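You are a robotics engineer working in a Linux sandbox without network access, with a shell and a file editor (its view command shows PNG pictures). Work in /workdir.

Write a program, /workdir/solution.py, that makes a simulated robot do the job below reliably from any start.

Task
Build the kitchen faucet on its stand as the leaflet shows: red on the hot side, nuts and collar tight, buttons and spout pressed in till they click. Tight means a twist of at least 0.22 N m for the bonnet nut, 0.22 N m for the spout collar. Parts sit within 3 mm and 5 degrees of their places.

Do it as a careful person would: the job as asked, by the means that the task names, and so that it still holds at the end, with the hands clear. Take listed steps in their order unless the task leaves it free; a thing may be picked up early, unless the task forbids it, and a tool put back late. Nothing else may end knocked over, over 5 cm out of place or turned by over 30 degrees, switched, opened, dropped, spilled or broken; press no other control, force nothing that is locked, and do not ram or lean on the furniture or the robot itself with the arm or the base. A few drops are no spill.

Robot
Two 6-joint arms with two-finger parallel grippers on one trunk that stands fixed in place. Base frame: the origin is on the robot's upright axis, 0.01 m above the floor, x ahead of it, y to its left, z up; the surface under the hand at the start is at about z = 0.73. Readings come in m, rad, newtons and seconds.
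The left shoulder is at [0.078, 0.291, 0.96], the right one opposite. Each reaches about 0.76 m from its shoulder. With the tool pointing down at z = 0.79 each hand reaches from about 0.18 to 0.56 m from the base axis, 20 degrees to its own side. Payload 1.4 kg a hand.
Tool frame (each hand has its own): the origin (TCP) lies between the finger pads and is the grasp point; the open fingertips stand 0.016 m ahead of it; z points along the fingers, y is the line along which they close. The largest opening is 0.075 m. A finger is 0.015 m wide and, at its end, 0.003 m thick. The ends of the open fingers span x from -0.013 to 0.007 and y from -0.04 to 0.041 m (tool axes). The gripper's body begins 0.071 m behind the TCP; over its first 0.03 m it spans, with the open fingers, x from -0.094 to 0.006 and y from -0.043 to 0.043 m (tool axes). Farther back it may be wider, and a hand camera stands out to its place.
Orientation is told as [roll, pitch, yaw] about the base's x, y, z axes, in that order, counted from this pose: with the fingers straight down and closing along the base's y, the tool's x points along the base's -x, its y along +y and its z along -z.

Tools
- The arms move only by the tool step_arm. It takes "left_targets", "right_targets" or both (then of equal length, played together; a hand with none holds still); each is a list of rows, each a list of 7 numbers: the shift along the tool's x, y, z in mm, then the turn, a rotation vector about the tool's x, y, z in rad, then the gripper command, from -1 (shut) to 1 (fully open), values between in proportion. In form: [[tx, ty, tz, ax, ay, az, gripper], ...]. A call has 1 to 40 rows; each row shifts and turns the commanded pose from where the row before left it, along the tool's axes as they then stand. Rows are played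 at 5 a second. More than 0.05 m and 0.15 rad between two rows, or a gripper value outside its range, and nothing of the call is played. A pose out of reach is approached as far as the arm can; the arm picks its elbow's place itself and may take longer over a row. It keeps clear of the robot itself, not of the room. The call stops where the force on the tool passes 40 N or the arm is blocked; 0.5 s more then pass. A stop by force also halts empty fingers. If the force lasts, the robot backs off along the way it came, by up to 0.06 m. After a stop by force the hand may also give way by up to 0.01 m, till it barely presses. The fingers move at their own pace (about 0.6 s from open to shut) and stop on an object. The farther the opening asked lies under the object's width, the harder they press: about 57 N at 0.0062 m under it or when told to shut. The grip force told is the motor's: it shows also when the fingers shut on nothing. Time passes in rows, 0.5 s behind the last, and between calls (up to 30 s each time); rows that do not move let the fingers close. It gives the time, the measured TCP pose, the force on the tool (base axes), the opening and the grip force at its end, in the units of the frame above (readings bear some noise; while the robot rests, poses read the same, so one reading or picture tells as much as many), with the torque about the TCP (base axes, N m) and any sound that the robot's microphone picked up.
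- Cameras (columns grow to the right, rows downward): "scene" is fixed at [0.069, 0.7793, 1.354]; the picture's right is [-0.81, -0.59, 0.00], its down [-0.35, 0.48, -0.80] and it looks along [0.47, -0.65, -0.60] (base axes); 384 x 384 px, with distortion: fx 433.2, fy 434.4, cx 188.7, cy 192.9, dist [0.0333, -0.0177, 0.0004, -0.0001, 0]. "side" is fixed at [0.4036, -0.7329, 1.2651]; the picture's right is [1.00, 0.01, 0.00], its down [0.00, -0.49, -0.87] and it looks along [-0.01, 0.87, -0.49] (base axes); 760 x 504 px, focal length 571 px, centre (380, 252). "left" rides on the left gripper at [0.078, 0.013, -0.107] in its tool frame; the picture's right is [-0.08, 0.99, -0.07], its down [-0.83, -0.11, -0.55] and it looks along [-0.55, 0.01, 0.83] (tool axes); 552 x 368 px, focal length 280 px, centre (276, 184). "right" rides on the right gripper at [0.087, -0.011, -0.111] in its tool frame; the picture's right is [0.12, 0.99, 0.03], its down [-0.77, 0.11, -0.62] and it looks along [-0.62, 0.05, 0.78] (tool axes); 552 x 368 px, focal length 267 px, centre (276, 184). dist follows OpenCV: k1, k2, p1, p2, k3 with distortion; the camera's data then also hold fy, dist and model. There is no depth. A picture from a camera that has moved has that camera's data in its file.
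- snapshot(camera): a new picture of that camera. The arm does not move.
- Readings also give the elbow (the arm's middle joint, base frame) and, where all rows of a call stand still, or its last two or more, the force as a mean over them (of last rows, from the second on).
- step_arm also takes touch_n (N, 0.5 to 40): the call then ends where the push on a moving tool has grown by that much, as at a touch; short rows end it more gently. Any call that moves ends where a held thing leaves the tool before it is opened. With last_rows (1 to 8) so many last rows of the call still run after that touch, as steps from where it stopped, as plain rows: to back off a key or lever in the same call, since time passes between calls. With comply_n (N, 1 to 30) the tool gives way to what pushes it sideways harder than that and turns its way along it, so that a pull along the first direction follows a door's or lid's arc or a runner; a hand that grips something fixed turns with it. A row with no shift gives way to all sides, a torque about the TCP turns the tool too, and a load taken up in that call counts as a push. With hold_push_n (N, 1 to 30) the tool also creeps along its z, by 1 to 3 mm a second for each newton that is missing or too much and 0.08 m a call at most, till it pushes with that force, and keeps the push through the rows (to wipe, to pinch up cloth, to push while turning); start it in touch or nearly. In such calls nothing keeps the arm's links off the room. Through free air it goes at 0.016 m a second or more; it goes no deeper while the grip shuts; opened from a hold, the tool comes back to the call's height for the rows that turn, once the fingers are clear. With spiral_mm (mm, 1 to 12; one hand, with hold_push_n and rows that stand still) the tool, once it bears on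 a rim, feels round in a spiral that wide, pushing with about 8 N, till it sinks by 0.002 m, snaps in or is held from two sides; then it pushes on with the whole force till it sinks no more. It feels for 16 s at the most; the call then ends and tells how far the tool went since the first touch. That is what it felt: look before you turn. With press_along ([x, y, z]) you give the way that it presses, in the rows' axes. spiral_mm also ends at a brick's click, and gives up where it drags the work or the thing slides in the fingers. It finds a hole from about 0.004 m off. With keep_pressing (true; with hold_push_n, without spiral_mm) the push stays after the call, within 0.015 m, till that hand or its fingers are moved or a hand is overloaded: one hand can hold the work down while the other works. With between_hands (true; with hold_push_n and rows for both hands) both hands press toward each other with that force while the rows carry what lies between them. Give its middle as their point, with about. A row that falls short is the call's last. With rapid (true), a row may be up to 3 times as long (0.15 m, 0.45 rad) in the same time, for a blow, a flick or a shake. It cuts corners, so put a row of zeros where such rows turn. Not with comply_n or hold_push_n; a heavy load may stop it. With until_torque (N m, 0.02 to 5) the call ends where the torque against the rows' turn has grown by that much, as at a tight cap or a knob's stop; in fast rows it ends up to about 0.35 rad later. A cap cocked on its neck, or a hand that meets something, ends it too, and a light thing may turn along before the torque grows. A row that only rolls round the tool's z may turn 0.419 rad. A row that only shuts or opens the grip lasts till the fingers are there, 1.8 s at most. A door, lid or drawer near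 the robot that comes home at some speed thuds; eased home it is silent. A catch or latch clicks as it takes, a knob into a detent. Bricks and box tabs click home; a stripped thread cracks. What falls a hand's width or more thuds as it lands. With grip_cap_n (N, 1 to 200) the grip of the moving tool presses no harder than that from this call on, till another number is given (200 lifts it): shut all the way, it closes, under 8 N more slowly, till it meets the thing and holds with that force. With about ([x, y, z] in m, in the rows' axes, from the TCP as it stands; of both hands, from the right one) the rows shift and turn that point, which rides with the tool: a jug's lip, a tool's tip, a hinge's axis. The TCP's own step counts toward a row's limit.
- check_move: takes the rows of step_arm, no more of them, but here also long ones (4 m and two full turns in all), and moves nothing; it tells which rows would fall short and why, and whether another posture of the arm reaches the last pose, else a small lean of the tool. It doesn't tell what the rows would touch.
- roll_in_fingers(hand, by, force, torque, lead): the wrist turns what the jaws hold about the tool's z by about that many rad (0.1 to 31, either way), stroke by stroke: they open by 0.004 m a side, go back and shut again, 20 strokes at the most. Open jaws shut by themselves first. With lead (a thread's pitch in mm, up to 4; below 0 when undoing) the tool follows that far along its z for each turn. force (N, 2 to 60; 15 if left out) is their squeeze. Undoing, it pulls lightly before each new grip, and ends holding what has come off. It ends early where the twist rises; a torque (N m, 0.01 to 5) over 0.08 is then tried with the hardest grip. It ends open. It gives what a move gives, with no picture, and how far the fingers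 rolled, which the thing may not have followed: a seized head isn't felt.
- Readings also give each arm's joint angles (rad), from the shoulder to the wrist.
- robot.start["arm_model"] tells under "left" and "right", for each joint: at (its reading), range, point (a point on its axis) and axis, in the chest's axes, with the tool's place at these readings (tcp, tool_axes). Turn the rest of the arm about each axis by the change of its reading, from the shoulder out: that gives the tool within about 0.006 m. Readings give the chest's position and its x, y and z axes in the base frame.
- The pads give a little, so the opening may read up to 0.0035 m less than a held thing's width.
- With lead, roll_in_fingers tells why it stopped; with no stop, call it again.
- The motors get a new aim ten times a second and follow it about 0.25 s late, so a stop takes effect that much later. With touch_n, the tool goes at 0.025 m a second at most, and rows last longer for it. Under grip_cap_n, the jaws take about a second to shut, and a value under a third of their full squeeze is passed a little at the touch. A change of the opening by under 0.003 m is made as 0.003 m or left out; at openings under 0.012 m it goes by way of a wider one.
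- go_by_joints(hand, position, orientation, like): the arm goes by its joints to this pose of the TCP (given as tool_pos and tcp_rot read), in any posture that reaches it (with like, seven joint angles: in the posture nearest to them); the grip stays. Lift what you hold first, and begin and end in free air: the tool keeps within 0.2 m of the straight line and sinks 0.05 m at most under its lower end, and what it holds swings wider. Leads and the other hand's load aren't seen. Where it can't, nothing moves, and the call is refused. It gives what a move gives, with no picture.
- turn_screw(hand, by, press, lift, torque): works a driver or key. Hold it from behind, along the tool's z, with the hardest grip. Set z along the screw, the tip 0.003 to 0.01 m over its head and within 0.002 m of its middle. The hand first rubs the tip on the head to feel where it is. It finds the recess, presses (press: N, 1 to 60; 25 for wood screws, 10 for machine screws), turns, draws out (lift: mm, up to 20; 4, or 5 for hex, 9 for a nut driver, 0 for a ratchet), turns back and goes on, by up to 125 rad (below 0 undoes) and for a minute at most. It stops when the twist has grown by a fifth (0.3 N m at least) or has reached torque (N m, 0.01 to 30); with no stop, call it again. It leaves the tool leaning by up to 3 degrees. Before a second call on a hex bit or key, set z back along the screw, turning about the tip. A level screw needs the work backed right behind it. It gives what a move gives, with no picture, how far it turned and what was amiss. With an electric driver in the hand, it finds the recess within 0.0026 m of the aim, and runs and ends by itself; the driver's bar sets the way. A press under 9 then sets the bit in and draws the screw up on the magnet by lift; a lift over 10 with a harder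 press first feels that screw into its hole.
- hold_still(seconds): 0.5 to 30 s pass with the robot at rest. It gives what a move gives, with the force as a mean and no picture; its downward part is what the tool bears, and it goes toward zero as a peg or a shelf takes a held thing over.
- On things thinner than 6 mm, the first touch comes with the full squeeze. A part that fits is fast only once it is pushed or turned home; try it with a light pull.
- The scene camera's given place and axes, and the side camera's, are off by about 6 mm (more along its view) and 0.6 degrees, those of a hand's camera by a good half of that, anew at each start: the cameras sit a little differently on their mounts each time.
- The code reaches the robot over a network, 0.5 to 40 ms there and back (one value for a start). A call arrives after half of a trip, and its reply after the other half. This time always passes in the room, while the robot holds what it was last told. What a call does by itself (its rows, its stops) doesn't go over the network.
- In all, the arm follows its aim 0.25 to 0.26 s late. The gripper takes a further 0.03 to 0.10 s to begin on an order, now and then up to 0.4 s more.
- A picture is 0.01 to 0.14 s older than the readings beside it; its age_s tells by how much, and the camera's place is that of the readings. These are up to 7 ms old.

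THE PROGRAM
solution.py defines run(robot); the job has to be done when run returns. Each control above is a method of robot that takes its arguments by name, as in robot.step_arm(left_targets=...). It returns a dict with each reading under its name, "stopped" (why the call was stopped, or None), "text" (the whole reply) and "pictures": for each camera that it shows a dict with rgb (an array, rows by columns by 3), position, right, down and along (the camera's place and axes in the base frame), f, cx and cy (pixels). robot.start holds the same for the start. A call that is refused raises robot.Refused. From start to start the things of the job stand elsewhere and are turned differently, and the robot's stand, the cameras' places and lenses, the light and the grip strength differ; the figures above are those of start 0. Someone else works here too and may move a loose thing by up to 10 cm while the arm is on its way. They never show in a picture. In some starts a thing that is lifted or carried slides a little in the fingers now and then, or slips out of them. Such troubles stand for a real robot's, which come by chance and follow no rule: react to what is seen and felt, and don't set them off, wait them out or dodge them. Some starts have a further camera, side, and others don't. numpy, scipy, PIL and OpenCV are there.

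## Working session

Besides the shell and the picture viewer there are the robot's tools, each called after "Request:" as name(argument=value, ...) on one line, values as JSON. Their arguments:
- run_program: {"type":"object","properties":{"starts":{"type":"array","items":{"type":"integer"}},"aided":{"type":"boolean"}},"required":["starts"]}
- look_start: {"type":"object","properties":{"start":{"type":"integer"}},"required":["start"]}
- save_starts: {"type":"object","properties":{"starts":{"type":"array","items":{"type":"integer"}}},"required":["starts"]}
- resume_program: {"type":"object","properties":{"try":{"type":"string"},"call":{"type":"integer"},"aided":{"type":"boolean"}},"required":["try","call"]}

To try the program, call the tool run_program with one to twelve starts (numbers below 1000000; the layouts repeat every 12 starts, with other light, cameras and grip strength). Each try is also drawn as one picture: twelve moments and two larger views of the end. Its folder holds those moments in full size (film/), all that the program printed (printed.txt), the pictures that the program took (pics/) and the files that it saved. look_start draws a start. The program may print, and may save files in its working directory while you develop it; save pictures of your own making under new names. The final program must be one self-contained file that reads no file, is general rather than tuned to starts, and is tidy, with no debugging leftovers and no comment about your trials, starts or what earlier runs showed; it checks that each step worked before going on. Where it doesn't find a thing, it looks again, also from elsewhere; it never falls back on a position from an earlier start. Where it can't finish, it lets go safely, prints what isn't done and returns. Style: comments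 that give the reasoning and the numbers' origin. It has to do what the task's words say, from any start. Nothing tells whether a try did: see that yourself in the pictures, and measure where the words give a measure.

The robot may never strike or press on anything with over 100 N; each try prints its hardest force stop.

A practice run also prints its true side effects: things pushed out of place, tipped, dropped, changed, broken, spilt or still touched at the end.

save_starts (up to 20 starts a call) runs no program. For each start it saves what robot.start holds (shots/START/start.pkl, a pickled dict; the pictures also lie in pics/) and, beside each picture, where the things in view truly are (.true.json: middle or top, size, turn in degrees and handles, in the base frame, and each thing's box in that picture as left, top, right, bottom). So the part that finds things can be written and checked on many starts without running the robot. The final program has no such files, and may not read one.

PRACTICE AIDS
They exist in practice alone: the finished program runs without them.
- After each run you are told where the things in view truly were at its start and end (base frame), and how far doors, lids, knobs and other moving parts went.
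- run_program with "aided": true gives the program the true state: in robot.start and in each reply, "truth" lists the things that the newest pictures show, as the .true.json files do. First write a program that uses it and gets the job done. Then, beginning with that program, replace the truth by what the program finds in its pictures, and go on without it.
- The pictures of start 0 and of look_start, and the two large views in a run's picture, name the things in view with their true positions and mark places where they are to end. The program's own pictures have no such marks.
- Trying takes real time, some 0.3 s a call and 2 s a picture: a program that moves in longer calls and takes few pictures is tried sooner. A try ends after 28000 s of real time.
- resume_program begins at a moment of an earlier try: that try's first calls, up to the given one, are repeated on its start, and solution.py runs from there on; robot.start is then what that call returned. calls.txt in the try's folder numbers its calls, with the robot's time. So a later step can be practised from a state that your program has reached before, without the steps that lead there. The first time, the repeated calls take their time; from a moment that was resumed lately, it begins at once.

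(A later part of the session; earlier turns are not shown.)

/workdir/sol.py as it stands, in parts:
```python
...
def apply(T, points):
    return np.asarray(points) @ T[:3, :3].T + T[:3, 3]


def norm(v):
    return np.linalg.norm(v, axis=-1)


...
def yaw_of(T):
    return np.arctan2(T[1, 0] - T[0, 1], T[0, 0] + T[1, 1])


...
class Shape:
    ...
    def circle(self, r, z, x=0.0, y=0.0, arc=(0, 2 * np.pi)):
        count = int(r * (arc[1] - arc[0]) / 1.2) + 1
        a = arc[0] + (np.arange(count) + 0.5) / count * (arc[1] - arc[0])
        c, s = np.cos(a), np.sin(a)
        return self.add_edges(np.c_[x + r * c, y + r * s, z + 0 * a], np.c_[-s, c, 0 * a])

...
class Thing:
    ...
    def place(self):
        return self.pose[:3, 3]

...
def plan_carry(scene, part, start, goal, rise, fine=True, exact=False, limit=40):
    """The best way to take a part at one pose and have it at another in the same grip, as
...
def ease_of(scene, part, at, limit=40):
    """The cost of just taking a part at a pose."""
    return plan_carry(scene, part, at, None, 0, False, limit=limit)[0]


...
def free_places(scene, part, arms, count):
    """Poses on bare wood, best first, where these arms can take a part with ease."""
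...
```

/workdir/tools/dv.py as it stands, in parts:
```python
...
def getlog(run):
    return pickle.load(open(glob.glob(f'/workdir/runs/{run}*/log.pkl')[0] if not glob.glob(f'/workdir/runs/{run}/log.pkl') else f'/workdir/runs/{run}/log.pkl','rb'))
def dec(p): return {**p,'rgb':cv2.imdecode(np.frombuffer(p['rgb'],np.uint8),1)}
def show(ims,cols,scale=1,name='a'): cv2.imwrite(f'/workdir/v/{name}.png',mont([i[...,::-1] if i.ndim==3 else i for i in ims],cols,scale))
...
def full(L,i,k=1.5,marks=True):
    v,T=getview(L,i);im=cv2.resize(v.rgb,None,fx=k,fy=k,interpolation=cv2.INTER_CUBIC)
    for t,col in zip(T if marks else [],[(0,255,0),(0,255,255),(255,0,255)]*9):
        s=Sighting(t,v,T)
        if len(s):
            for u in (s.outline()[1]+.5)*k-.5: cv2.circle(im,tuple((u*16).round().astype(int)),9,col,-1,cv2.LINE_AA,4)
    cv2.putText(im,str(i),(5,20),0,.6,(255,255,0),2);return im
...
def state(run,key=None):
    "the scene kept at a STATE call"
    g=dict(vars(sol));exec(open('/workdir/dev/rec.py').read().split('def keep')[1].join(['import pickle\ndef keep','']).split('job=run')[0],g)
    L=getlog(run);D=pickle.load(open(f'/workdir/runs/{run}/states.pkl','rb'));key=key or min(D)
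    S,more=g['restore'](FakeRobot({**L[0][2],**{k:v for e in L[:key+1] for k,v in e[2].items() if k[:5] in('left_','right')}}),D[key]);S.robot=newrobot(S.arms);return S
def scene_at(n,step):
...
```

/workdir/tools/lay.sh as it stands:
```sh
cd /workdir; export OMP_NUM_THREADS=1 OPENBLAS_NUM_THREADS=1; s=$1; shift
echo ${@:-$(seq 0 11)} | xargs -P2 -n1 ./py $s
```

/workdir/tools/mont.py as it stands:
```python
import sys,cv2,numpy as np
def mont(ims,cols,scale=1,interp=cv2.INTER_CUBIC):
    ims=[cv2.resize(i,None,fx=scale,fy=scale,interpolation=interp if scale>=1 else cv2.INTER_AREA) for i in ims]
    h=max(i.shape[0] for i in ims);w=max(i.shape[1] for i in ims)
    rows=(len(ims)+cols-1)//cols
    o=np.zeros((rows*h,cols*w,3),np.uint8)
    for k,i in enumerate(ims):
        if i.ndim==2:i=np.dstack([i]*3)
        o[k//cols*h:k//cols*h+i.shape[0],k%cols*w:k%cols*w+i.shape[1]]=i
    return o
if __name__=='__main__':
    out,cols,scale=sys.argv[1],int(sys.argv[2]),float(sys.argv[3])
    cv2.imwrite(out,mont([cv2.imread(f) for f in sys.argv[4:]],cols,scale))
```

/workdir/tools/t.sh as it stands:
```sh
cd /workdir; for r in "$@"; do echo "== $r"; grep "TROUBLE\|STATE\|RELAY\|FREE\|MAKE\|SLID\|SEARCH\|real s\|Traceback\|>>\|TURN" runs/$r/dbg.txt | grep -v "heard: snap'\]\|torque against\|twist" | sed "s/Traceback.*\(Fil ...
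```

```bash
cd /workdir; W=200 tools/t.sh 033_start44 033_start46 033_start38 033_start47 033_start43
```

```text
== 033_start44
65 SEARCH [('bell', None)] [751.2 300.7]
72 #0 117 #1 195 #2 235 #3 380 TROUBLE the nut does not go on
538 TROUBLE the nut does not go on
621 >> ['stopped in row 14 (left hand): the torque grew by the amount asked; the commanded pose is now the measured one']
634 #4 714 >> ['stopped in row 14 (left hand): the torque grew by the amount asked; the commanded pose is now the measured one']
728 #5 800 >> ['stopped in row 16 (left hand): the torque grew by the amount asked; the commanded pose is now the measured one']
814 #6 845 #7 845 MAKE WAY 10.7 left 45 45.0
878 TROUBLE no hand can take the bell where it is
881 TROUBLE no hand can take the bell where it is
884 TROUBLE no hand can take the bell where it is
887 TROUBLE no hand can take the bell where it is
892 real s 1346
== 033_start46
65 #0 65 RELAY [500.2 129.2] left 25 5.9 9.1
132 #1 161 SLID 0.21 0.44 [-5. 1.9 3.3 73. 157.8 27. ]
219 #2 286 #3 286 RELAY [428. 360.] left 45 5.7 0.9
408 >> ['stopped in row 15 (left hand): the torque grew by the amount asked; the commanded pose is now the measured one']
422 #4 541 >> ['stopped in row 16 (left hand): the torque grew by the amount asked; the commanded pose is now the measured one']
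555 #5 641 >> ['stopped in row 20 (left hand): the torque grew by the amount asked; the commanded pose is now the measured one']
658 #6 658 RELAY [428. 344.] left 40 0.3 0.5
716 #7 757 #8 818 #9 821 TROUBLE the lever is not where it was
824 SEARCH [('lever', None)] [345.5 -228.8]
885 #10 885 FREE 29.1 left 15 [20. 34.6 0. ] 0.53
888 TROUBLE the red button is not where it was
891 SEARCH [('button', 'red')] [574.2 143. ]
897 FREE 29.9 left 35 [13. -7.5 0. ] 0.57
914 SLIDE [13. -7.5 0. ] [12.5 -6.3 0. ]
915 FREE 6.8 left 25 [25. 0. 0.] 0.91
917 TROUBLE the red button is not where it was
920 SEARCH [('button', 'red')] [581. 137.]
926 FREE 7.9 left 25 [21.7 -12.5 0. ] 0.91
928 TROUBLE the red button is not where it was
931 SEARCH [('button', 'red')] [581. 139.5]
937 FREE 6.9 left 25 [21.7 -12.5 0. ] 0.91
939 TROUBLE the red button is not where it was
944 real s 1642
== 033_start38
65 #0 109 #1 138 #2 180 #3 273 >> ['stopped in row 13 (left hand): the torque grew by the amount asked; the commanded pose is now the measured one']
288 #4 489 >> ['stopped in row 10 (left hand): the torque grew by the amount asked; the commanded pose is now the measured one']
491 >> ["left hand out of reach, approached as far as the arm can: row 1 (row 1: the arm can't take that pose from this posture; short by 0.0 m and 0.052 rad)"]
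491 TROUBLE the left arm fell short
494 SEARCH [('nut', None)] [453.7 90.2]
503 SEARCH [('nut', None)] [493.7 250.2]
509 SEARCH [('nut', None)] [413.7 170.2]
515 SEARCH [('nut', None)] [300. 180.]
521 SEARCH [('nut', None)] [540. 420.]
527 SEARCH [('nut', None)] [200. -20.]
534 SEARCH [('nut', None)] [460. -20.]
541 SEARCH [('nut', None)] [460. 260.]
550 SEARCH [('nut', None)] [460. 80.]
557 SEARCH [('nut', None)] [300. 460.]
563 SEARCH [('nut', None)] [500. -180.]
570 TROUBLE the nut is not to be found
573 SEARCH [('nut', None)] [453.7 90.2]
580 SEARCH [('nut', None)] [433.7 250.2]
586 SEARCH [('nut', None)] [453.7 -29.8]
594 SEARCH [('nut', None)] [540. 400.]
602 SEARCH [('nut', None)] [440. 260.]
609 SEARCH [('nut', None)] [480. 80.]
618 SEARCH [('nut', None)] [480. 180.]
625 SEARCH [('nut', None)] [460. -20.]
633 SEARCH [('nut', None)] [300. 460.]
641 SEARCH [('nut', None)] [480. -180.]
648 SEARCH [('nut', None)] [760. 260.]
656 TROUBLE the nut is not to be found
659 SEARCH [('nut', None)] [453.7 90.2]
666 SEARCH [('nut', None)] [533.7 250.2]
672 SEARCH [('nut', None)] [273.7 70.2]
679 SEARCH [('nut', None)] [400. 320.]
685 SEARCH [('nut', None)] [540. 400.]
691 SEARCH [('nut', None)] [440. 180.]
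698 SEARCH [('nut', None)] [440. 60.]
705 SEARCH [('nut', None)] [460. -20.]
712 SEARCH [('nut', None)] [300. 460.]
720 SEARCH [('nut', None)] [500. -180.]
727 SEARCH [('nut', None)] [460. 300.]
735 TROUBLE the nut is not to be found
740 real s 1307
== 033_start47
65 SEARCH [('cartridge', 'red')] [520. 360.]
71 #0 71 RELAY [461.1 307.4] left 25 3.1 8.7
122 #1 236 #2 278 #3 504 >> ['stopped in row 13 (left hand): the torque grew by the amount asked; the commanded pose is now the measured one']
520 #4 608 >> ['stopped in row 8 (left hand): the torque grew by the amount asked; the commanded pose is now the measured one']
622 #5 716 >> ['stopped in row 10 (left hand): the torque grew by the amount asked; the commanded pose is now the measured one']
730 #6 764 SLID 0.44 0.70 [0.9 -0.1 0.1 2.6 -79.8 -3.3]
798 #7 798 RELAY [348. -120.] right 0 0.0 0.5
801 TROUBLE the bell is not where it was
804 SEARCH [('bell', None)] [475. -214.5]
811 RELAY [348. -120.] right 20 0.0 0.5
872 #8 872 RELAY [348. -120.] left 40 0.4 0.6
950 #9 979 #10 1015 #11 1015 RELAY [364. 8.] left 40 0.2 2.9
1070 #12 1264 TROUBLE the spout is not where it was
1267 SEARCH [('spout', None)] [465.2 259.3]
1274 SEARCH [('spout', None)] [385.2 379.3]
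1281 SEARCH [('spout', None)] [525.2 139.3]
1292 SEARCH [('spout', None)] [480. 260.]
1300 SEARCH [('spout', None)] [560. 480.]
1306 SEARCH [('spout', None)] [440. 140.]
1313 SEARCH [('spout', None)] [200. 80.]
1322 SEARCH [('spout', None)] [480. 380.]
1330 SEARCH [('spout', None)] [500. 160.]
1338 SEARCH [('spout', None)] [560. 540.]
1346 SEARCH [('spout', None)] [600. -140.]
1354 TROUBLE the spout is not to be found
1357 SEARCH [('spout', None)] [465.2 259.3]
1365 SEARCH [('spout', None)] [405.2 379.3]
1371 SEARCH [('spout', None)] [445.2 159.3]
1379 SEARCH [('spout', None)] [560. 500.]
1387 SEARCH [('spout', None)] [460. 160.]
1396 SEARCH [('spout', None)] [500. 280.]
1404 SEARCH [('spout', None)] [200. 100.]
1411 SEARCH [('spout', None)] [420. 380.]
1417 SEARCH [('spout', None)] [600. -140.]
1425 SEARCH [('spout', None)] [480. 360.]
1432 SEARCH [('spout', None)] [500. 220.]
1438 TROUBLE the spout is not to be found
1441 SEARCH [('spout', None)] [465.2 259.3]
1447 SEARCH [('spout', None)] [485.2 379.3]
1454 SEARCH [('spout', None)] [485.2 99.3]
1461 SEARCH [('spout', None)] [500. 260.]
1469 SEARCH [('spout', None)] [560. 480.]
1476 SEARCH [('spout', None)] [440. 140.]
1485 SEARCH [('spout', None)] [460. 380.]
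1493 SEARCH [('spout', None)] [200. 60.]
1501 SEARCH [('spout', None)] [560. 540.]
1508 SEARCH [('spout', None)] [620. -140.]
1517 SEARCH [('spout', None)] [500. 160.]
1527 TROUBLE the spout is not to be found
1533 real s 2798
== 033_start43
65 #0 65 RELAY [511.2 240.5] left 35 4.2 8.4
113 #1 144 SLID 0.23 0.36 [-1.4 -0.2 2. -11.2 79.2 19.4]
146 SLID 0.37 0.44 [-3.6 -0.5 0.4 -14.8 112.5 -6.8]
180 #2 229 #3 312 >> ['stopped in row 6 (left hand): the torque grew by the amount asked; the commanded pose is now the measured one']
328 #4 412 >> ['stopped in row 9 (left hand): the torque grew by the amount asked; the commanded pose is now the measured one']
426 #5 502 >> ['stopped in row 7 (left hand): the torque grew by the amount asked; the commanded pose is now the measured one']
516 #6 516 RELAY [460. -168.] right 55 3.2 6.8
577 #7 620 #8 620 TROUBLE no hand can take the lever where it is
623 TROUBLE no hand can take the lever where it is
626 TROUBLE no hand can take the lever where it is
629 TROUBLE no hand can take the lever where it is
634 real s 1059
```

```bash
cd /workdir && cat tools/d.sh; awk '$1>=1070 && $1<=1270' runs/033_start47/dbg.txt | grep -v "feel\|travel" | cut -c1-150 | head -130
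```

```text
cd /workdir; for r in "$@"; do echo "== $r"; grep -v " feel \| aim \| look \|travel\|loose\|pick miss\| held \| width " runs/$r/dbg.txt | sed "s/Traceback.*\(File.*File.*\)/TB \1/; s/[~^]//g; s/('T', /(/g" | cut -c1-260; done
1070 STATE {'n': 12, 'hot': 1}
1070 None
1070 PART spout 4.6 ('right', 65)
1073 loose spout 0.49 [3.6 0.5 -1.1 -5.3 -21.4 -7.4]
1082 loose spout 0.36 [3.7 1.5 -0.6 -9.2 10.6 30.3]
1082 pick miss [5.6 2.1 -0.5 -18.2 31.2 23.9]
1088 loose spout 0.34 [0.1 -2.2 0.9 -6.3 7.8 -1.6]
1088 pick miss [1.1 -1.3 1.3 -17.9 49.4 3.2]
1094 loose spout 0.37 [-0.6 0.1 -0.2 0.4 6.7 0.8]
1094 pick miss [-0.4 0.1 -0. -11.7 63.5 10.8]
1100 loose spout 0.35 [0.3 -0.1 0. -5.6 2.4 4.9]
1100 pick miss [0.6 -0. 0.8 -19.1 61.3 14.3]
1101 width 0.0182 0.018735958357611087
1103 held 0.48 [-1.2 0.3 -5.3 7. -1.4 12.2]
1105 look 0.48 0.45 h 41.7 [-1.4 9.4] [0 0 0]
1110 look 0.47 0.39 h 33.2 [-1.3 3.4] [-2 -4 0]
1112 look 0.46 0.40 h 37.2 [-0.8 -1.5] [-30 5 0]
1114 look 0.44 0.37 h 32.2 [-0.8 4. ] [0 5 0]
1116 look 0.48 0.40 h 37.0 [-0.7 -0.7] [-23 7 0]
1118 look 0.47 0.40 h 33.9 [0. 2.1] [-4 5 0]
1120 look 0.48 0.39 h 37.5 [-2.2 -2.1] [-18 -1 0]
1122 look 0.45 0.40 h 27.1 [0.6 4.6] [-3 5 0]
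1124 look 0.48 0.40 h 32.9 [-0.9 -0.1] [-26 20 0]
1126 look 0.48 0.40 h 35.0 [-1.9 -1.5] [-37 21 0]
1128 look 0.49 0.40 h 32.5 [-0.8 -0.9] [-33 8 0]
1130 look 0.45 0.40 h 27.8 [0.2 0.2] [-31 6 0]
1130 DIP 24 3.8 0.5 ('T', 427, 293, 79, -131.0, 2)
1133 look 0.46 0.43 h 25.5 [0.7 1.4] [-25 -5 0]
1133 PRESS 6 25.5 ('T', 427, 292, 76, -131.0, 2)
1135 look 0.47 0.44 h 25.2 [1.6 -0.1] [-32 -4 0]
1135 FELT 24 1.2 0.8 ('T', 425, 292, 76, -130.0, 2)
1137 look 0.48 0.44 h 25.2 [2. 0.5] [-37 5 0]
1137 DIP 24 1.2 0.8 ('T', 425, 292, 76, -130.0, 2)
1140 look 0.46 0.42 h 25.0 [1.4 -0.1] [-39 4 0]
1140 PRESS 6 25.0 ('T', 425, 292, 76, -130.0, 3)
1142 look 0.47 0.43 h 24.8 [-0.6 0.7] [-38 11 0]
1142 FELT 24 0.8 0.8 ('T', 427, 291, 76, -131.0, 3)
1144 look 0.48 0.43 h 24.9 [-0. 1.6] [-38 12 0]
1144 DIP 24 0.9 0.8 ('T', 427, 291, 76, -131.0, 3)
1147 look 0.48 0.42 h 24.8 [0.2 2. ] [-38 15 0]
1147 PRESS 6 24.8 ('T', 427, 291, 75, -131.0, 3)
1149 look 0.45 0.37 h 32.0 [-1.8 3.5] [-3 1 0]
1151 look 0.45 0.38 h 35.7 [-2.1 -1.8] [-20 0 0]
1153 look 0.45 0.37 h 35.1 [-1.3 -1.6] [-21 -2 0]
1155 look 0.46 0.40 h 32.0 [-0.7 -1. ] [-20 2 0]
1157 look 0.46 0.40 h 29.7 [-0. 0.4] [-15 -1 0]
1157 DIP 24 5.7 0.8 ('T', 428, 294, 81, -130.0, 1)
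1160 look 0.47 0.41 h 26.0 [1.6 2.5] [-6 -4 0]
1160 PRESS 6 26.0 ('T', 427, 293, 77, -130.0, 1)
1166 look 0.47 0.42 h 25.3 [-1. 1.4] [-14 12 0]
1166 FELT 24 1.3 1.3 ('T', 428, 293, 76, -130.0, 2)
1168 look 0.47 0.43 h 25.2 [-0.9 1.5] [-15 11 0]
1168 DIP 24 1.2 1.3 ('T', 428, 293, 76, -130.0, 2)
1171 look 0.47 0.44 h 24.8 [-1. 0.6] [-17 11 0]
1171 PRESS 6 24.8 ('T', 427, 293, 76, -130.0, 2)
1173 look 0.48 0.43 h 25.2 [2. -1.2] [-20 1 0]
1173 FELT 24 1.2 1.3 ('T', 424, 293, 76, -129.0, 2)
1175 look 0.49 0.43 h 25.1 [2.1 -1.2] [-22 2 0]
1175 DIP 24 1.1 1.3 ('T', 424, 293, 76, -129.0, 2)
1178 look 0.47 0.43 h 24.8 [1.6 0.3] [-20 0 0]
1178 PRESS 6 24.8 ('T', 425, 293, 76, -129.0, 2)
1180 look 0.46 0.40 h 26.1 [1.2 2. ] [0 0 0]
1182 look 0.47 0.38 h 28.1 [-0.1 -0. ] [-8 -3 0]
1184 look 0.47 0.40 h 29.0 [-0.6 -0.7] [-12 0 0]
1186 look 0.47 0.39 h 27.6 [-0.6 -0.8] [-10 -2 0]
1186 DIP 24 3.6 1.3 ('T', 426, 294, 78, -129.0, 1)
1189 look 0.48 0.41 h 25.5 [1.2 1.8] [1 1 0]
1189 PRESS 6 25.5 ('T', 426, 293, 76, -129.0, 1)
1193 look 0.48 0.40 h 24.8 [-0.1 0.1] [-6 6 0]
1193 FELT 24 0.8 1.7 ('T', 426, 293, 75, -129.0, 1)
1195 look 0.50 0.40 h 25.2 [0.8 1.5] [-6 14 0]
1195 DIP 24 1.2 1.7 ('T', 426, 293, 75, -129.0, 1)
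1198 look 0.47 0.41 h 24.7 [0.6 0.8] [-9 10 0]
1198 PRESS 6 24.7 ('T', 426, 293, 75, -129.0, 2)
1201 look 0.48 0.42 h 24.4 [-0.2 -0.3] [-12 11 0]
1201 FELT 24 0.4 1.7 ('T', 425, 292, 75, -129.0, 2)
1203 look 0.50 0.42 h 24.1 [-0.1 -0.4] [-14 8 0]
1203 DIP 24 0.1 1.7 ('T', 425, 292, 75, -129.0, 2)
1206 look 0.50 0.40 h 24.1 [-0. 0.3] [-15 9 0]
1206 PRESS 6 24.1 ('T', 425, 292, 75, -129.0, 2)
1208 look 0.47 0.41 h 25.4 [0.5 0.8] [0 0 0]
1210 look 0.48 0.40 h 25.4 [0.9 1.7] [-1 5 0]
1212 look 0.46 0.41 h 26.6 [0.5 0.3] [-13 8 0]
1214 look 0.47 0.41 h 27.4 [-0.5 -0.8] [-17 12 0]
1216 look 0.47 0.41 h 27.3 [-0.4 -0.7] [-18 14 0]
1216 DIP 24 3.3 1.7 ('T', 426, 293, 78, -129.0, 2)
1219 look 0.48 0.42 h 25.0 [0.7 1.1] [-8 12 0]
1219 PRESS 6 25.0 ('T', 425, 292, 75, -129.0, 1)
1222 look 0.49 0.41 h 24.3 [-0.2 -0.5] [-14 9 0]
1222 FELT 24 0.3 1.9 ('T', 425, 292, 75, -129.0, 2)
1224 look 0.49 0.42 h 24.2 [-0.1 -0.3] [-14 10 0]
1224 DIP 24 0.2 1.9 ('T', 425, 292, 75, -129.0, 2)
1227 look 0.49 0.42 h 23.9 [0.1 -0.2] [-19 13 0]
1227 PRESS 6 23.9 ('T', 425, 292, 75, -129.0, 2)
1244 look 0.49 0.42 h 19.9 [0.1 -0.4] [-33 32 0]
1244 FELT 24 -4.1 1.9 ('T', 422, 290, 69, -129.0, 5)
1246 look 0.45 0.42 h 14.5 [-0.3 -2.1] [-18 16 0]
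1248 look 0.45 0.43 h 14.5 [-0.3 -2. ] [-19 15 0]
1250 look 0.45 0.43 h 14.6 [-0.3 -2. ] [-20 18 0]
1252 look 0.45 0.43 h 14.5 [-0.2 -1.6] [-20 16 0]
1262 SIDE 0.40 [0.8 0.1 2.4 4.6 -45.2 -748.3] ('T', 421, 289, 50, -119.0, 2)
1262 PART spout 1.5 ('left', 5)
1264 loose spout 0.19 [3.1 1.2 -0.5 35.3 62.6 128.1]
1264 TROUBLE the spout is not where it was
1267 SEARCH [('spout', None)] [465.2 259.3]
```

```bash
cd /workdir && f(){ awk -v a=$2 -v b=$3 '$1>=a && $1<=b' runs/$1/dbg.txt | grep -v " feel \|travel" | cut -c1-150 | sed "s/('T', /(/"; }; f 033_start44 235 330; echo; f 033_start44 538 580
```

```text
235 SIDE 0.46 [0.5 0.8 1.5 -20.1 27.1 3130.3] (381, 409, 46, 134.0, 3)
235 STATE {'n': 3, 'hot': 1}
235 None
235 PART nut 3.3 ('left', -10)
237 loose nut 0.73 [0.6 1.4 -1.2 1. 0.2 -4.6]
242 loose nut 0.65 [-1. 2. -0.9 -0.9 1.9 0.3]
242 pick miss [-1.2 0.7 -0.8 -16.7 -7.6 0.6]
243 width 0.0367 0.03650188790292022
245 held 0.64 [0.3 -0. -0.4 -1. 3.1 0.4]
247 look 0.72 0.52 h 65.9 [-1.3 1.1] [-20 -11 0]
250 look 0.67 0.57 h 34.6 [-0. 1.3] [27 10 0]
252 look 0.71 0.53 h 33.6 [-1.9 -0.5] [-14 4 0]
254 look 0.72 0.53 h 33.9 [-1.7 -0.8] [-18 3 0]
256 look 0.68 0.53 h 20.7 [0.9 0.4] [38 -3 0]
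256 DIP 29.0 -8.3 1.5 (243, 547, 76, 102.0, 1)
258 look 0.66 0.52 h 16.1 [1.4 1.2] [37 -13 0]
258 DIP 14.5 1.6 1.5 (243, 547, 71, 102.0, 2)
275 look 0.68 0.51 h 15.2 [-0.2 1.3] [38 -12 0]
277 look 0.67 0.56 h 32.0 [-0.1 1.3] [21 -6 0]
279 look 0.70 0.53 h 32.6 [-1.1 -3.1] [4 0 0]
281 look 0.68 0.51 h 34.3 [-2.4 -0.7] [-23 -9 0]
283 look 0.72 0.53 h 34.4 [-3.2 1. ] [-21 7 0]
285 look 0.71 0.53 h 33.9 [-2.2 -2.5] [-24 7 0]
287 look 0.72 0.53 h 34.0 [-1.7 -2. ] [-25 9 0]
289 look 0.67 0.53 h 21.8 [0.8 -0.4] [44 2 0]
289 DIP 29.0 -7.2 2.5 (243, 547, 78, 103.0, 1)
291 look 0.68 0.54 h 15.1 [1.8 1.1] [37 -2 0]
291 DIP 14.5 0.6 2.5 (242, 547, 71, 103.0, 2)
308 look 0.68 0.55 h 14.9 [0.9 1.8] [35 2 0]
310 look 0.66 0.56 h 32.4 [-0.9 1. ] [19 -10 0]
312 look 0.70 0.54 h 33.0 [-2.9 -1.6] [-24 -15 0]
314 look 0.71 0.54 h 34.1 [-2.6 -2.2] [-17 4 0]
316 look 0.71 0.53 h 34.1 [-0.9 -3.6] [18 13 0]
318 look 0.65 0.54 h 34.5 [0.3 -1.6] [4 -4 0]
320 look 0.65 0.55 h 34.6 [-0.6 -1.6] [6 -2 0]
322 look 0.66 0.54 h 34.3 [-1. -2.2] [6 0 0]
324 look 0.66 0.54 h 34.4 [-1. -2.3] [7 0 0]
326 look 0.69 0.52 h 34.4 [-2.7 -0.8] [-15 -14 0]
328 look 0.69 0.55 h 34.4 [0. -3.1] [16 10 0]
330 look 0.69 0.53 h 34.6 [-0.6 -1.9] [2 6 0]

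538 look 0.69 0.56 h 31.2 [-0.6 1. ] [16 -13 0]
538 TROUBLE the nut does not go on
545 PART nut 0.9 ('left', 10)
547 loose nut 0.73 [2. 3.2 1.4 2.3 -4.8 1.7]
553 loose nut 0.69 [-0.5 1.7 -0.2 -3.3 3.7 1.1]
553 pick miss [-0.8 2.1 -0.9 -6.8 1. 2. ]
555 loose nut 0.69 [0.2 0.1 0.3 0.9 0.8 -0.3]
555 pick miss [-1.2 0.2 -0.4 -13.2 6. 2.6]
556 width 0.0365 0.03650188790292022
558 held 0.74 [-2. 0. -0.5 0.1 -5.6 0.1]
560 look 0.64 0.52 h 61.9 [2.2 3.7] [-11 -10 0]
563 look 0.66 0.51 h 35.6 [0.1 1.9] [4 -4 0]
565 look 0.64 0.50 h 32.7 [-1.2 -1. ] [-5 -3 0]
567 look 0.69 0.52 h 20.0 [1.3 1. ] [30 -17 0]
567 DIP 29.0 -9.0 1.5 (242, 546, 76, -100.0, 2)
569 look 0.66 0.53 h 15.4 [1.9 1.5] [41 -25 0]
569 DIP 14.5 0.9 1.5 (242, 546, 71, -100.0, 3)
571 look 0.64 0.51 h 11.8 [-0.7 -0.7] [33 -17 0]
571 FELT 14.5 -2.7 2.0 (245, 548, 68, -100.0, 2)
573 look 0.65 0.51 h 6.3 [0.2 -0. ] [35 -25 0]
573 DIP 14.5 -8.2 2.0 (244, 548, 62, -100.0, 3)
576 look 0.68 0.51 h 4.3 [0.4 -0.3] [13 -10 0]
576 PRESS 8 4.3 (244, 548, 61, -100.0, 0)
580 fitted h 4 (244, 548, 61, -100.0, 0)
```

```bash
cd /workdir && f(){ awk -v a=$2 -v b=$3 '$1>=a && $1<=b' runs/$1/dbg.txt | grep -v " feel \|travel\| look " | cut -c1-150 | sed "s/('T', /(/"; }; f 033_start47 278 455; echo; f 033_start38 288 440; echo;  f 033_start47 122 236
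```

```text
278 SIDE 0.52 [0. -0.2 0.9 -40.3 -2. -17.7] (475, 166, 46, -86.0, 3)
278 STATE {'n': 3, 'hot': 1}
278 None
278 PART nut 1.2 ('left', 15)
280 loose nut 0.73 [0.5 2. 2.5 0.8 -7.2 -1.3]
287 loose nut 0.70 [0.1 -0.1 0.8 -0.9 4.1 0.1]
287 pick miss [0.3 -0.2 -0.6 -2.3 7.1 0.8]
288 width 0.0363 0.03689245408560533
290 held 0.72 [0.1 -0.2 -0.1 -1.9 -3.5 -0.2]
316 DIP 29.0 -9.8 1.5 (459, 361, 78, 9.0, 2)
318 DIP 14.5 -2.3 1.5 (459, 361, 71, 9.0, 3)
345 DIP 29.0 -2.7 0.2 (458, 361, 85, 6.0, 2)
362 FELT 29.0 -3.6 -1.0 (457, 360, 83, 6.0, 2)
366 DIP 14.5 -1.0 -1.0 (458, 362, 71, 6.0, 2)
391 DIP 29.0 -4.1 -1.3 (458, 361, 82, 6.0, 2)
395 DIP 14.5 -0.4 -1.3 (458, 363, 71, 7.0, 2)
412 FELT 14.5 -1.9 -1.4 (459, 362, 70, 6.0, 1)
414 DIP 14.5 -2.6 -1.4 (459, 362, 69, 6.0, 1)
431 FELT 14.5 -4.0 -1.4 (460, 361, 68, 6.0, 1)
434 PRESS 8 7.9 (460, 361, 65, 6.0, 1)
439 PRESS 10 3.9 (461, 361, 61, 5.0, 0)
443 fitted h 4 (461, 361, 61, 5.0, 0)
448 TWIST 0 0.07 [0.2 1.1 9.6 0.2 11. -16.5] 0.0366
454 fitted h 2 (461, 361, 60, 158.0, 0)

288 SIDE 0.69 [0.2 0. 0.3 1.2 -11.1 -257.5] (438, 284, 55, -140.0, 0)
288 STATE {'n': 4, 'hot': 1}
288 None
288 PART nut 5.9 ('left', -10)
290 loose nut 0.76 [0.2 -0.5 1.6 -3.1 -0.6 -2.2]
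294 loose nut 0.71 [0.4 -0.5 -1.2 1.9 2.8 0.2]
294 pick miss [0.8 -0.4 -1.5 2.8 7.1 2.6]
295 width 0.0354 0.035897701461608894
297 held 0.72 [-0.1 -0. 0.2 0.7 3.9 -0.6]
310 DIP 29.0 -7.6 1.5 (453, 94, 72, 134.0, 1)
312 DIP 14.5 2.9 1.5 (453, 94, 70, 134.0, 1)
321 FELT 14.5 -1.5 3.2 (456, 94, 67, 134.0, 1)
323 DIP 14.5 -8.9 3.2 (455, 93, 60, 135.0, 0)
326 PRESS 8 4.1 (455, 93, 60, 135.0, 0)
330 fitted h 4 (455, 93, 60, 136.0, 0)
334 TWIST 0 0.08 [1.5 37.2 -13.3 15.4 -12.7 -27. ] 0.0355
339 fitted h 4 (455, 93, 60, 78.0, 0)
343 TWIST 0 0.09 [0.9 30.2 -0.9 5.3 -12.1 -15.3] 0.0358
348 fitted h 3 (455, 93, 59, 14.0, 0)
354 TWIST 0 0.07 [5.8 38.3 -13. 15.3 -14.1 -30.2] 0.0358
359 fitted h 3 (455, 93, 59, -54.0, 0)
362 TWIST 0 0.1 [3.8 34.3 -11.1 13.5 -14. -25.2] 0.035
367 fitted h 3 (455, 93, 59, -125.0, 0)
371 TWIST 0 0.09 [3.7 39.4 -13.3 15.5 -14.9 -34.1] 0.035
376 fitted h 3 (455, 93, 59, 168.0, 0)
381 TWIST 0 0.06 [3.8 31.3 -3.1 6.4 -14. -17.2] 0.0357
386 fitted h 2 (455, 93, 58, 98.0, 0)
390 TWIST 0 0.07 [5.7 33.2 -5.1 9.5 -14.9 -17.1] 0.0354
395 fitted h 2 (455, 93, 58, 27.0, 0)
401 TWIST 0 0.06 [5.7 29.1 4.8 2.5 -16. -16.2] 0.0349
406 fitted h 0 (455, 93, 58, -42.0, 0)
411 TWIST 0 0.07 [5.7 28.1 4.9 0.6 -17. -12.2] 0.0357
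416 fitted h 2 (455, 93, 57, -111.0, 0)
420 TWIST 0 0.09 [7.4 24.5 12.3 -8.2 -14.6 -6.9] 0.0357
425 fitted h 1 (455, 93, 57, 178.0, 0)
429 TWIST 0 0.1 [5.6 29.3 0.6 -6.3 -16.8 -16.1] 0.0347
434 fitted h 1 (455, 93, 57, 106.0, 0)
439 TWIST 0 0.09 [8.7 29.1 1.7 -7.4 -16.9 -15.1] 0.0358

122 SIDE 0.75 [-1.1 1.2 0.4 -39.9 -0.2 3139.9] (467, 264, 40, -86.0, 0)
122 STATE {'n': 1, 'hot': 1}
122 None
122 PART red cartridge 4.1 ('left', 5)
124 loose red cartridge 0.55 [2.2 0.3 -0.1 3.1 -6.7 59.7]
130 loose red cartridge 0.55 [-0.5 -0.3 1.2 -3.9 0.9 -35. ]
130 pick miss [-1.3 -0.8 2.3 -2.3 5.2 -35.9]
133 loose red cartridge 0.53 [0.2 0.7 0.4 1.7 1.2 1. ]
133 pick miss [0.8 0.6 1.7 11.1 0.7 0.7]
134 width 0.0129 0.013907103110804106
136 held 0.34 [-1.8 -0.3 1. 5.2 -22.2 73.6]
160 DIP 24.0 -4.6 0.5 (456, 361, 68, -80.0, 3)
163 PRESS 24 19.4 (456, 361, 69, -80.0, 3)
174 FELT 24.0 -3.8 -3.0 (463, 362, 66, -82.0, 3)
176 DIP 24.0 -7.5 -3.0 (462, 361, 63, -82.0, 3)
179 PRESS 31 1.8 (462, 361, 48, -82.0, 3)
181 SWING -1.3 (462, 361, 48, -82.0, 3)
184 PRESS 28 1.6 (462, 361, 48, -82.0, 3)
190 SIDE 0.44 [0.8 -0.4 3.9 -27. 6.5 93.3] (462, 361, 48, -82.0, 3)
190 PART red cartridge 2.3 ('left', 0)
192 loose red cartridge 0.49 [-1. -0. 3.9 24.3 -3.4 -24.6]
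199 loose red cartridge 0.51 [1. 0.8 -1.5 -0.1 -3.5 10.3]
199 pick miss [0.9 -0.2 -2.3 1. -1.9 8.3]
201 loose red cartridge 0.52 [0.1 0.8 0.2 -1.3 0.8 -0.4]
201 pick miss [0.3 -0.1 -0.7 -0.5 0.8 1.2]
202 width 0.0129 0.013907103110804106
205 SWING 1.0 (462, 361, 48, -84.0, 2)
208 PRESS 28 2.9 (462, 361, 46, -84.0, 2)
218 PRESS 35 2.4 (462, 361, 46, -87.0, 2)
227 SWING 0.9 (462, 361, 46, -84.0, 2)
230 PRESS 42 1.4 (461, 361, 46, -84.0, 1)
236 SIDE 0.47 [0.1 -0. -0.1 -4. 4.9 54.6] (461, 361, 46, -84.0, 1)
236 STATE {'n': 2, 'hot': 1}
236 None
236 PART blue cartridge 2.4 ('left', 0)
```

```bash
cd /workdir && f(){ awk -v a=$2 -v b=$3 '$1>=a && $1<=b' runs/$1/dbg.txt | grep " look " | cut -c1-150 | sed "s/look //" | tr '\n' ';'; }; f 033_start47 136 180; echo; f 033_start47 290 366; cat > /tmp/a.py <<'E'
from dv import *
L=getlog('033_start47')
show([full(L,i,1.5) for i in (160,176,318,366)],2)
E
./py /tmp/a.py
```

```text
138 0.52 0.58 h 29.2 [1.9 -1.8] [23 1 -20];140 0.49 0.56 h 28.5 [0.4 -1.5] [26 5 28];142 0.49 0.57 h 27.9 [-1.9 -1.2] [29 13 4];144 0.49 0.57 h 28.1 [-0.7 -0.6] [31 10 -9];146 0.48 0.57 h 28.5 [-2.1 -0.6] [29 11 -4];148 0.48 0.56 h 28.9 [-1.1 -0.4] [29 8 -9];150 0.48 0.57 h 28.6 [-1.2 -0.5] [31 12 -9];152 0.48 0.57 h 28.5 [-1.3 -0.3] [31 9 -8];154 0.49 0.56 h 28.7 [-1.1 -0.4] [29 10 -5];156 0.49 0.57 h 28.7 [-1.1 -0.5] [30 11 -7];158 0.48 0.57 h 28.5 [-1.3 -0.4] [31 11 -10];160 0.47 0.59 h 19.4 [2.3 0.3] [36 -7 -7];163 0.48 0.59 h 19.4 [2.1 0.3] [35 -5 -3];174 0.50 0.59 h 20.2 [-3.4 0.6] [54 10 42];176 0.47 0.59 h 16.5 [-2.7 0.7] [55 18 42];179 0.49 0.57 h 1.8 [-3. 1.4] [52 8 38];
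292 0.72 0.53 h 60.0 [5.3 -0.8] [-3 -7 0];296 0.69 0.50 h 39.7 [1.5 -0.1] [0 -17 0];298 0.69 0.49 h 35.4 [-0.1 0.1] [2 -16 0];300 0.69 0.49 h 35.3 [-2.3 -0.2] [0 -8 0];302 0.70 0.49 h 34.4 [-2.1 -0.5] [2 -10 0];304 0.69 0.50 h 34.8 [-2. -0.2] [1 -12 0];306 0.69 0.49 h 34.7 [-2. -0.5] [2 -12 0];308 0.70 0.49 h 34.4 [-2.1 -0.6] [2 -11 0];310 0.69 0.50 h 34.7 [-2. -0.1] [1 -11 0];312 0.69 0.50 h 34.8 [-1.9 -0.2] [1 -12 0];314 0.69 0.50 h 35.0 [-1.9 -0.2] [2 -14 0];316 0.73 0.56 h 19.2 [-1.1 1. ] [30 -18 0];318 0.67 0.56 h 12.2 [-0.5 1.4] [30 -27 0];335 0.64 0.55 h 11.8 [-0.9 0.4] [22 -12 0];337 0.69 0.56 h 31.7 [3.5 -2.8] [7 -7 0];339 0.67 0.56 h 32.8 [1.2 -2. ] [12 1 0];341 0.65 0.57 h 34.5 [-1.5 -1.6] [12 13 0];343 0.65 0.57 h 34.6 [-1.5 -1.2] [13 13 0];345 0.71 0.56 h 26.3 [0.8 -0.4] [14 -5 0];362 0.71 0.56 h 25.4 [2.5 0.8] [15 -6 0];364 0.68 0.55 h 20.9 [1.2 -1.1] [0 2 0];366 0.64 0.54 h 13.5 [1.2 -0.5] [1 -6 0];
```

View /workdir/v/a.png

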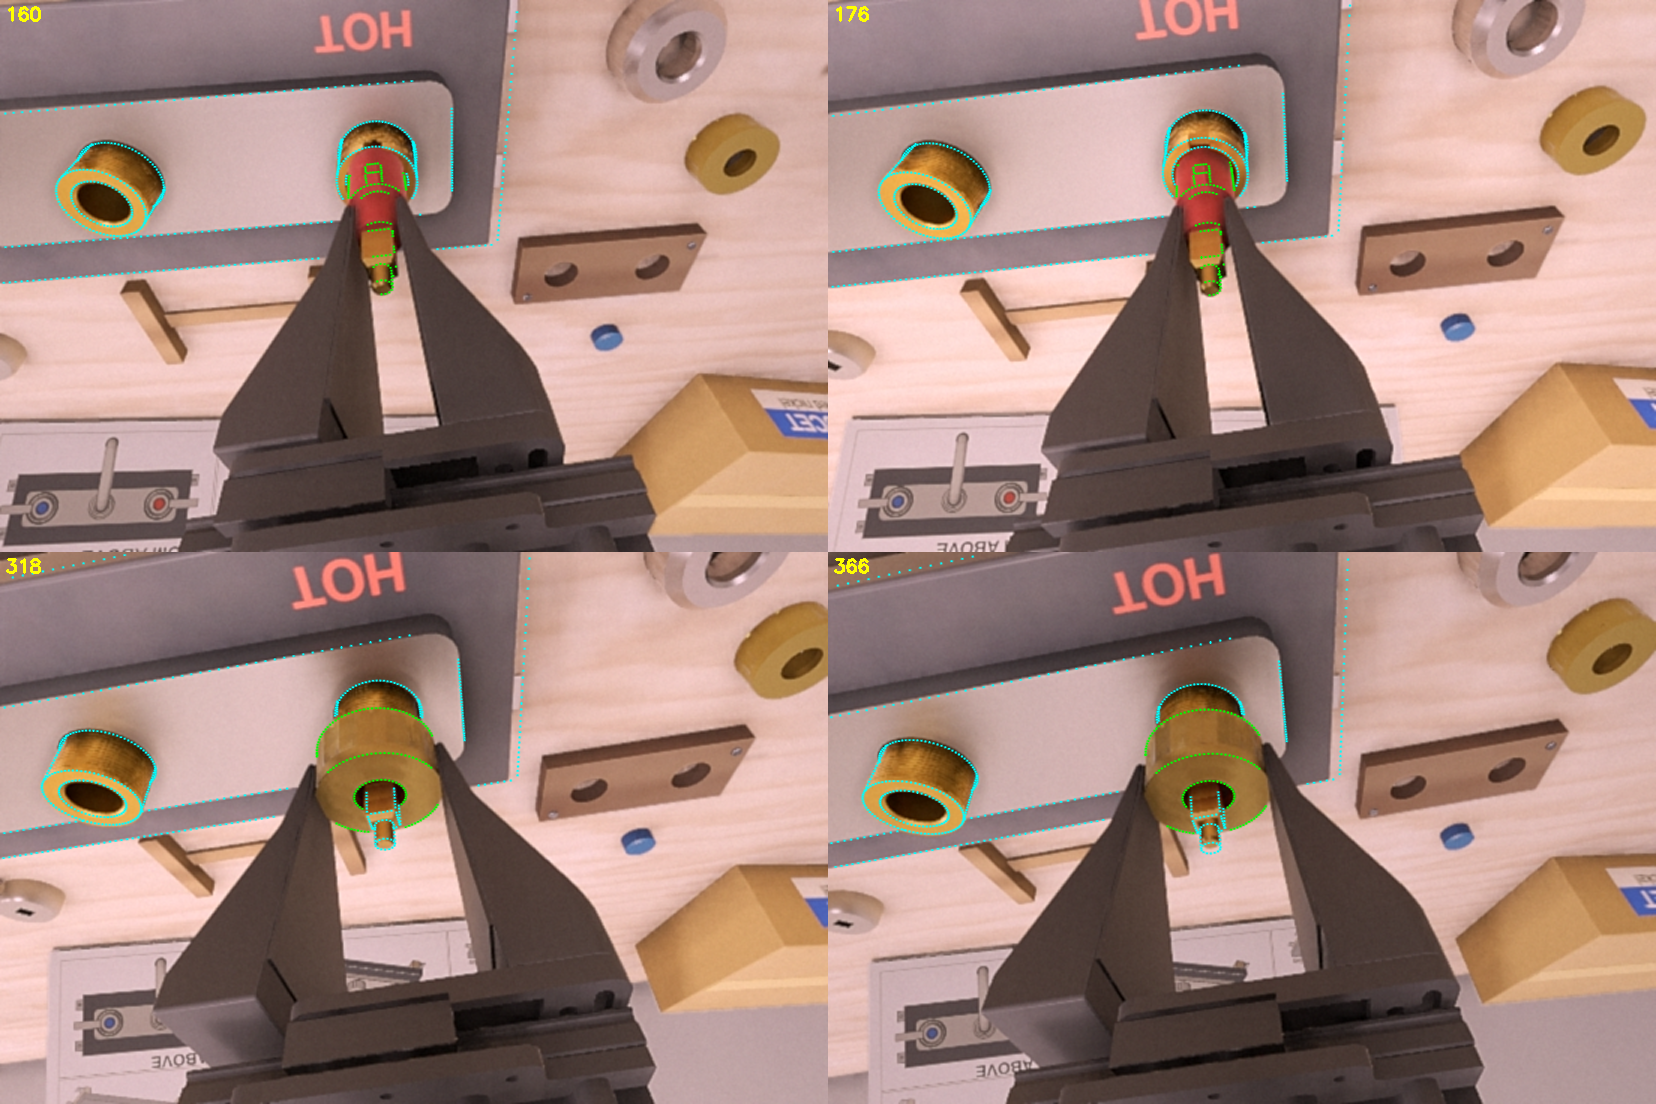

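```bash
cd /workdir && grep " loose " runs/033_start46/dbg.txt | tail -14 | cut -c1-100; cat > /tmp/a.py <<'E'
from dv import *
L=getlog('033_start47');M=getlog('033_start46')
show([full(L,i,1) for i in (1260,1262,1264) if L[i][0]=='snapshot']+[full(M,i,1) for i in (821,888,917,928,939,915)],3)
E
./py /tmp/a.py
```

```text
726 loose bell 0.67 [0.5 -0.5 -0.5 0.3 0.3 1. ]
760 loose lever 0.54 [-1.2 -2.5 1.6 -4.7 -0.5 7.3]
766 loose lever 0.61 [1.9 0.2 0.2 1.8 -2.7 6.7]
821 loose lever 0.09 [2.8 -3.2 0.2 0.3 0.6 42. ]
833 loose lever 0.62 [0.9 2.1 -0.5 0.9 -4.2 -15.2]
838 loose lever 0.65 [0.3 0.4 -0.5 -1.3 -1.1 0.6]
888 loose red button 0.00 [0. 0. 0. 0. 0. -0.]
900 loose red button 0.76 [0.3 -0.1 1.4 0.2 0. -0.3]
906 loose red button 0.62 [0.5 0.9 1.2 0.1 0.6 -0. ]
911 loose red button 0.66 [-0.1 0.6 -0.2 0.1 -0. 0. ]
915 loose red button 0.72 [-6. -1.2 -1.7 -3.1 -1.4 0.2]
917 loose red button 0.00 [0. 0. 0. 2.6 0.9 0. ]
928 loose red button 0.00 [0. 0. 0. 0.1 -0. -0. ]
939 loose red button 0.00 [0. 0. 0. 0.1 -0. 0. ]
```

View /workdir/v/a.png

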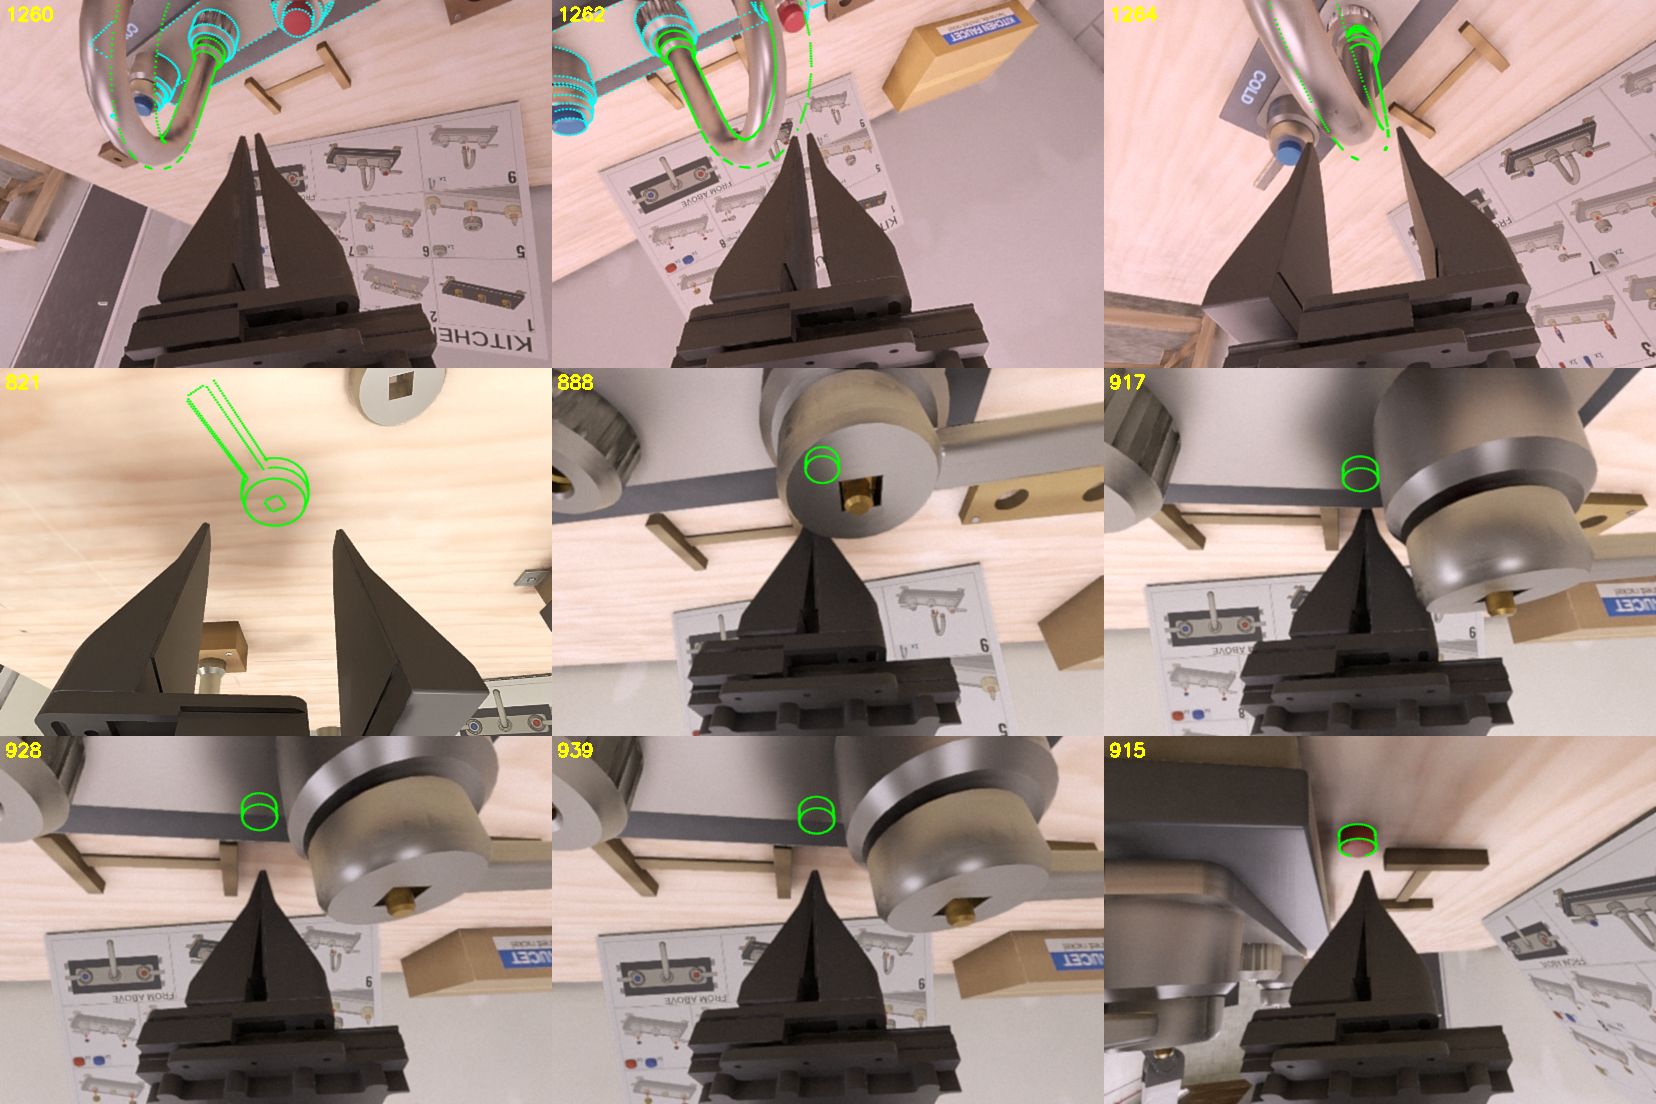

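```bash
cd /workdir && cat > /tmp/a.py <<'E'
from dv import *
n=int(sys.argv[1]);out=[]
S1=scene_at(n,1)[0]
for step in range(1,12):
    S,seat,p=scene_at(n,step)
    late=ease_of(S,p,p.pose,60)
    if late>3.5:
        q=min(S1.things,key=lambda t:norm(t.place-p.place))
        c,a,g=plan_carry(S1,q,q.pose,None,0,False,limit=60)
        out.append(f'{p} {(p.place[:2]*1000).round()} late {late:.1f} early {c:.1f} {a and a.side[0]}{g and round(np.degrees(g.tilt))};')
print(n,*out)
E
timeout 570 tools/lay.sh /tmp/a.py; cat > /tmp/b.py <<'E'
from dv import *
S=state('033_start43',620)
for p in S.things:
    if p.kind=='lever':print(p.place*1000,np.degrees(yaw_of(p.pose)),ease_of(S,p,p.pose,100),[ (pl[:2,3]*1000,plan_carry(S,p,p.pose,pl,.03,False)[0]) for pl in free_places(S,p,[S.arms[0]]*2,3)])
print(len(S.bare),S.stand.place,np.degrees(yaw_of(S.stand.pose)))
E
./py /tmp/b.py; grep "PART" runs/033_start43/dbg.txt | tail -5
```

```text
0 red button [540. 296.] late 9.1 early 9.1 l0;
1 nut [699. 404.] late 4.4 early 4.4 l40; lever [ 659. -145.] late inf early inf NoneNone;
3 blue button [461. 380.] late 6.3 early 6.3 l-10;
4
2 nut [227. 193.] late 3.8 early 3.8 l-10; lever [ 698. -131.] late inf early inf NoneNone;
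5 bell [206. 402.] late 10.3 early 10.3 l-10;
6 red button [545. 126.] late 22.4 early 22.4 l10;
7 blue button [669. 365.] late 3.7 early 3.7 l35;
8 bell [747. 299.] late inf early inf NoneNone; red button [182. 464.] late 7.4 early 6.8 l-5;
9 bell [ 654. -110.] late inf early inf NoneNone;
11
10 nut [713. 394.] late 5.3 early 5.3 l45; red button [574. 143.] late inf early inf NoneNone;
[500.4 -55.7 737.4] -160.23668092778772 0.006274385787566025 []
[423.3 162.1 737.4] -101.08444254668305 3.4083758732677087 []
591 [0.5 0.2 0.7] -4.131533456511725
577 PART bell 6.3 ('right', 35)
620 PART lever inf None
623 PART lever inf None
626 PART lever inf None
629 PART lever inf None
```

```bash
cd /workdir && cat > /tmp/a.py <<'E'
from dv import *
ims=[]
for r in ('033_start43','033_start44','033_start46','033_start47','033_start38'):
    S=state(r);im=np.zeros((500,700,3),np.uint8)
    P=lambda p:(int(420-p[1]*450),int(450-p[0]*450))
    for x,y,room in S.bare:cv2.circle(im,P((x,y)),3,(min(int(room*3000),255),)*3,-1)
    for t in S.things:
        for s in t.shape.solids:cv2.polylines(im,[cv2.convexHull(np.array([P(p) for p in apply(t.pose,s.points*t.size)]))],True,(255,0,0))
    for s in S.tall_things+S.robot:cv2.polylines(im,[cv2.convexHull(np.array([P(p) for p in s.points]))],True,(0,255,0))
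    ims.append(im)
L=getlog('033_start43');ims.append(cv2.resize(dec(L[0][2]['pictures']['left'])['rgb'],(700,500)))
show(ims,3,.8)
E
./py /tmp/a.py
```

```text
(no output)
```

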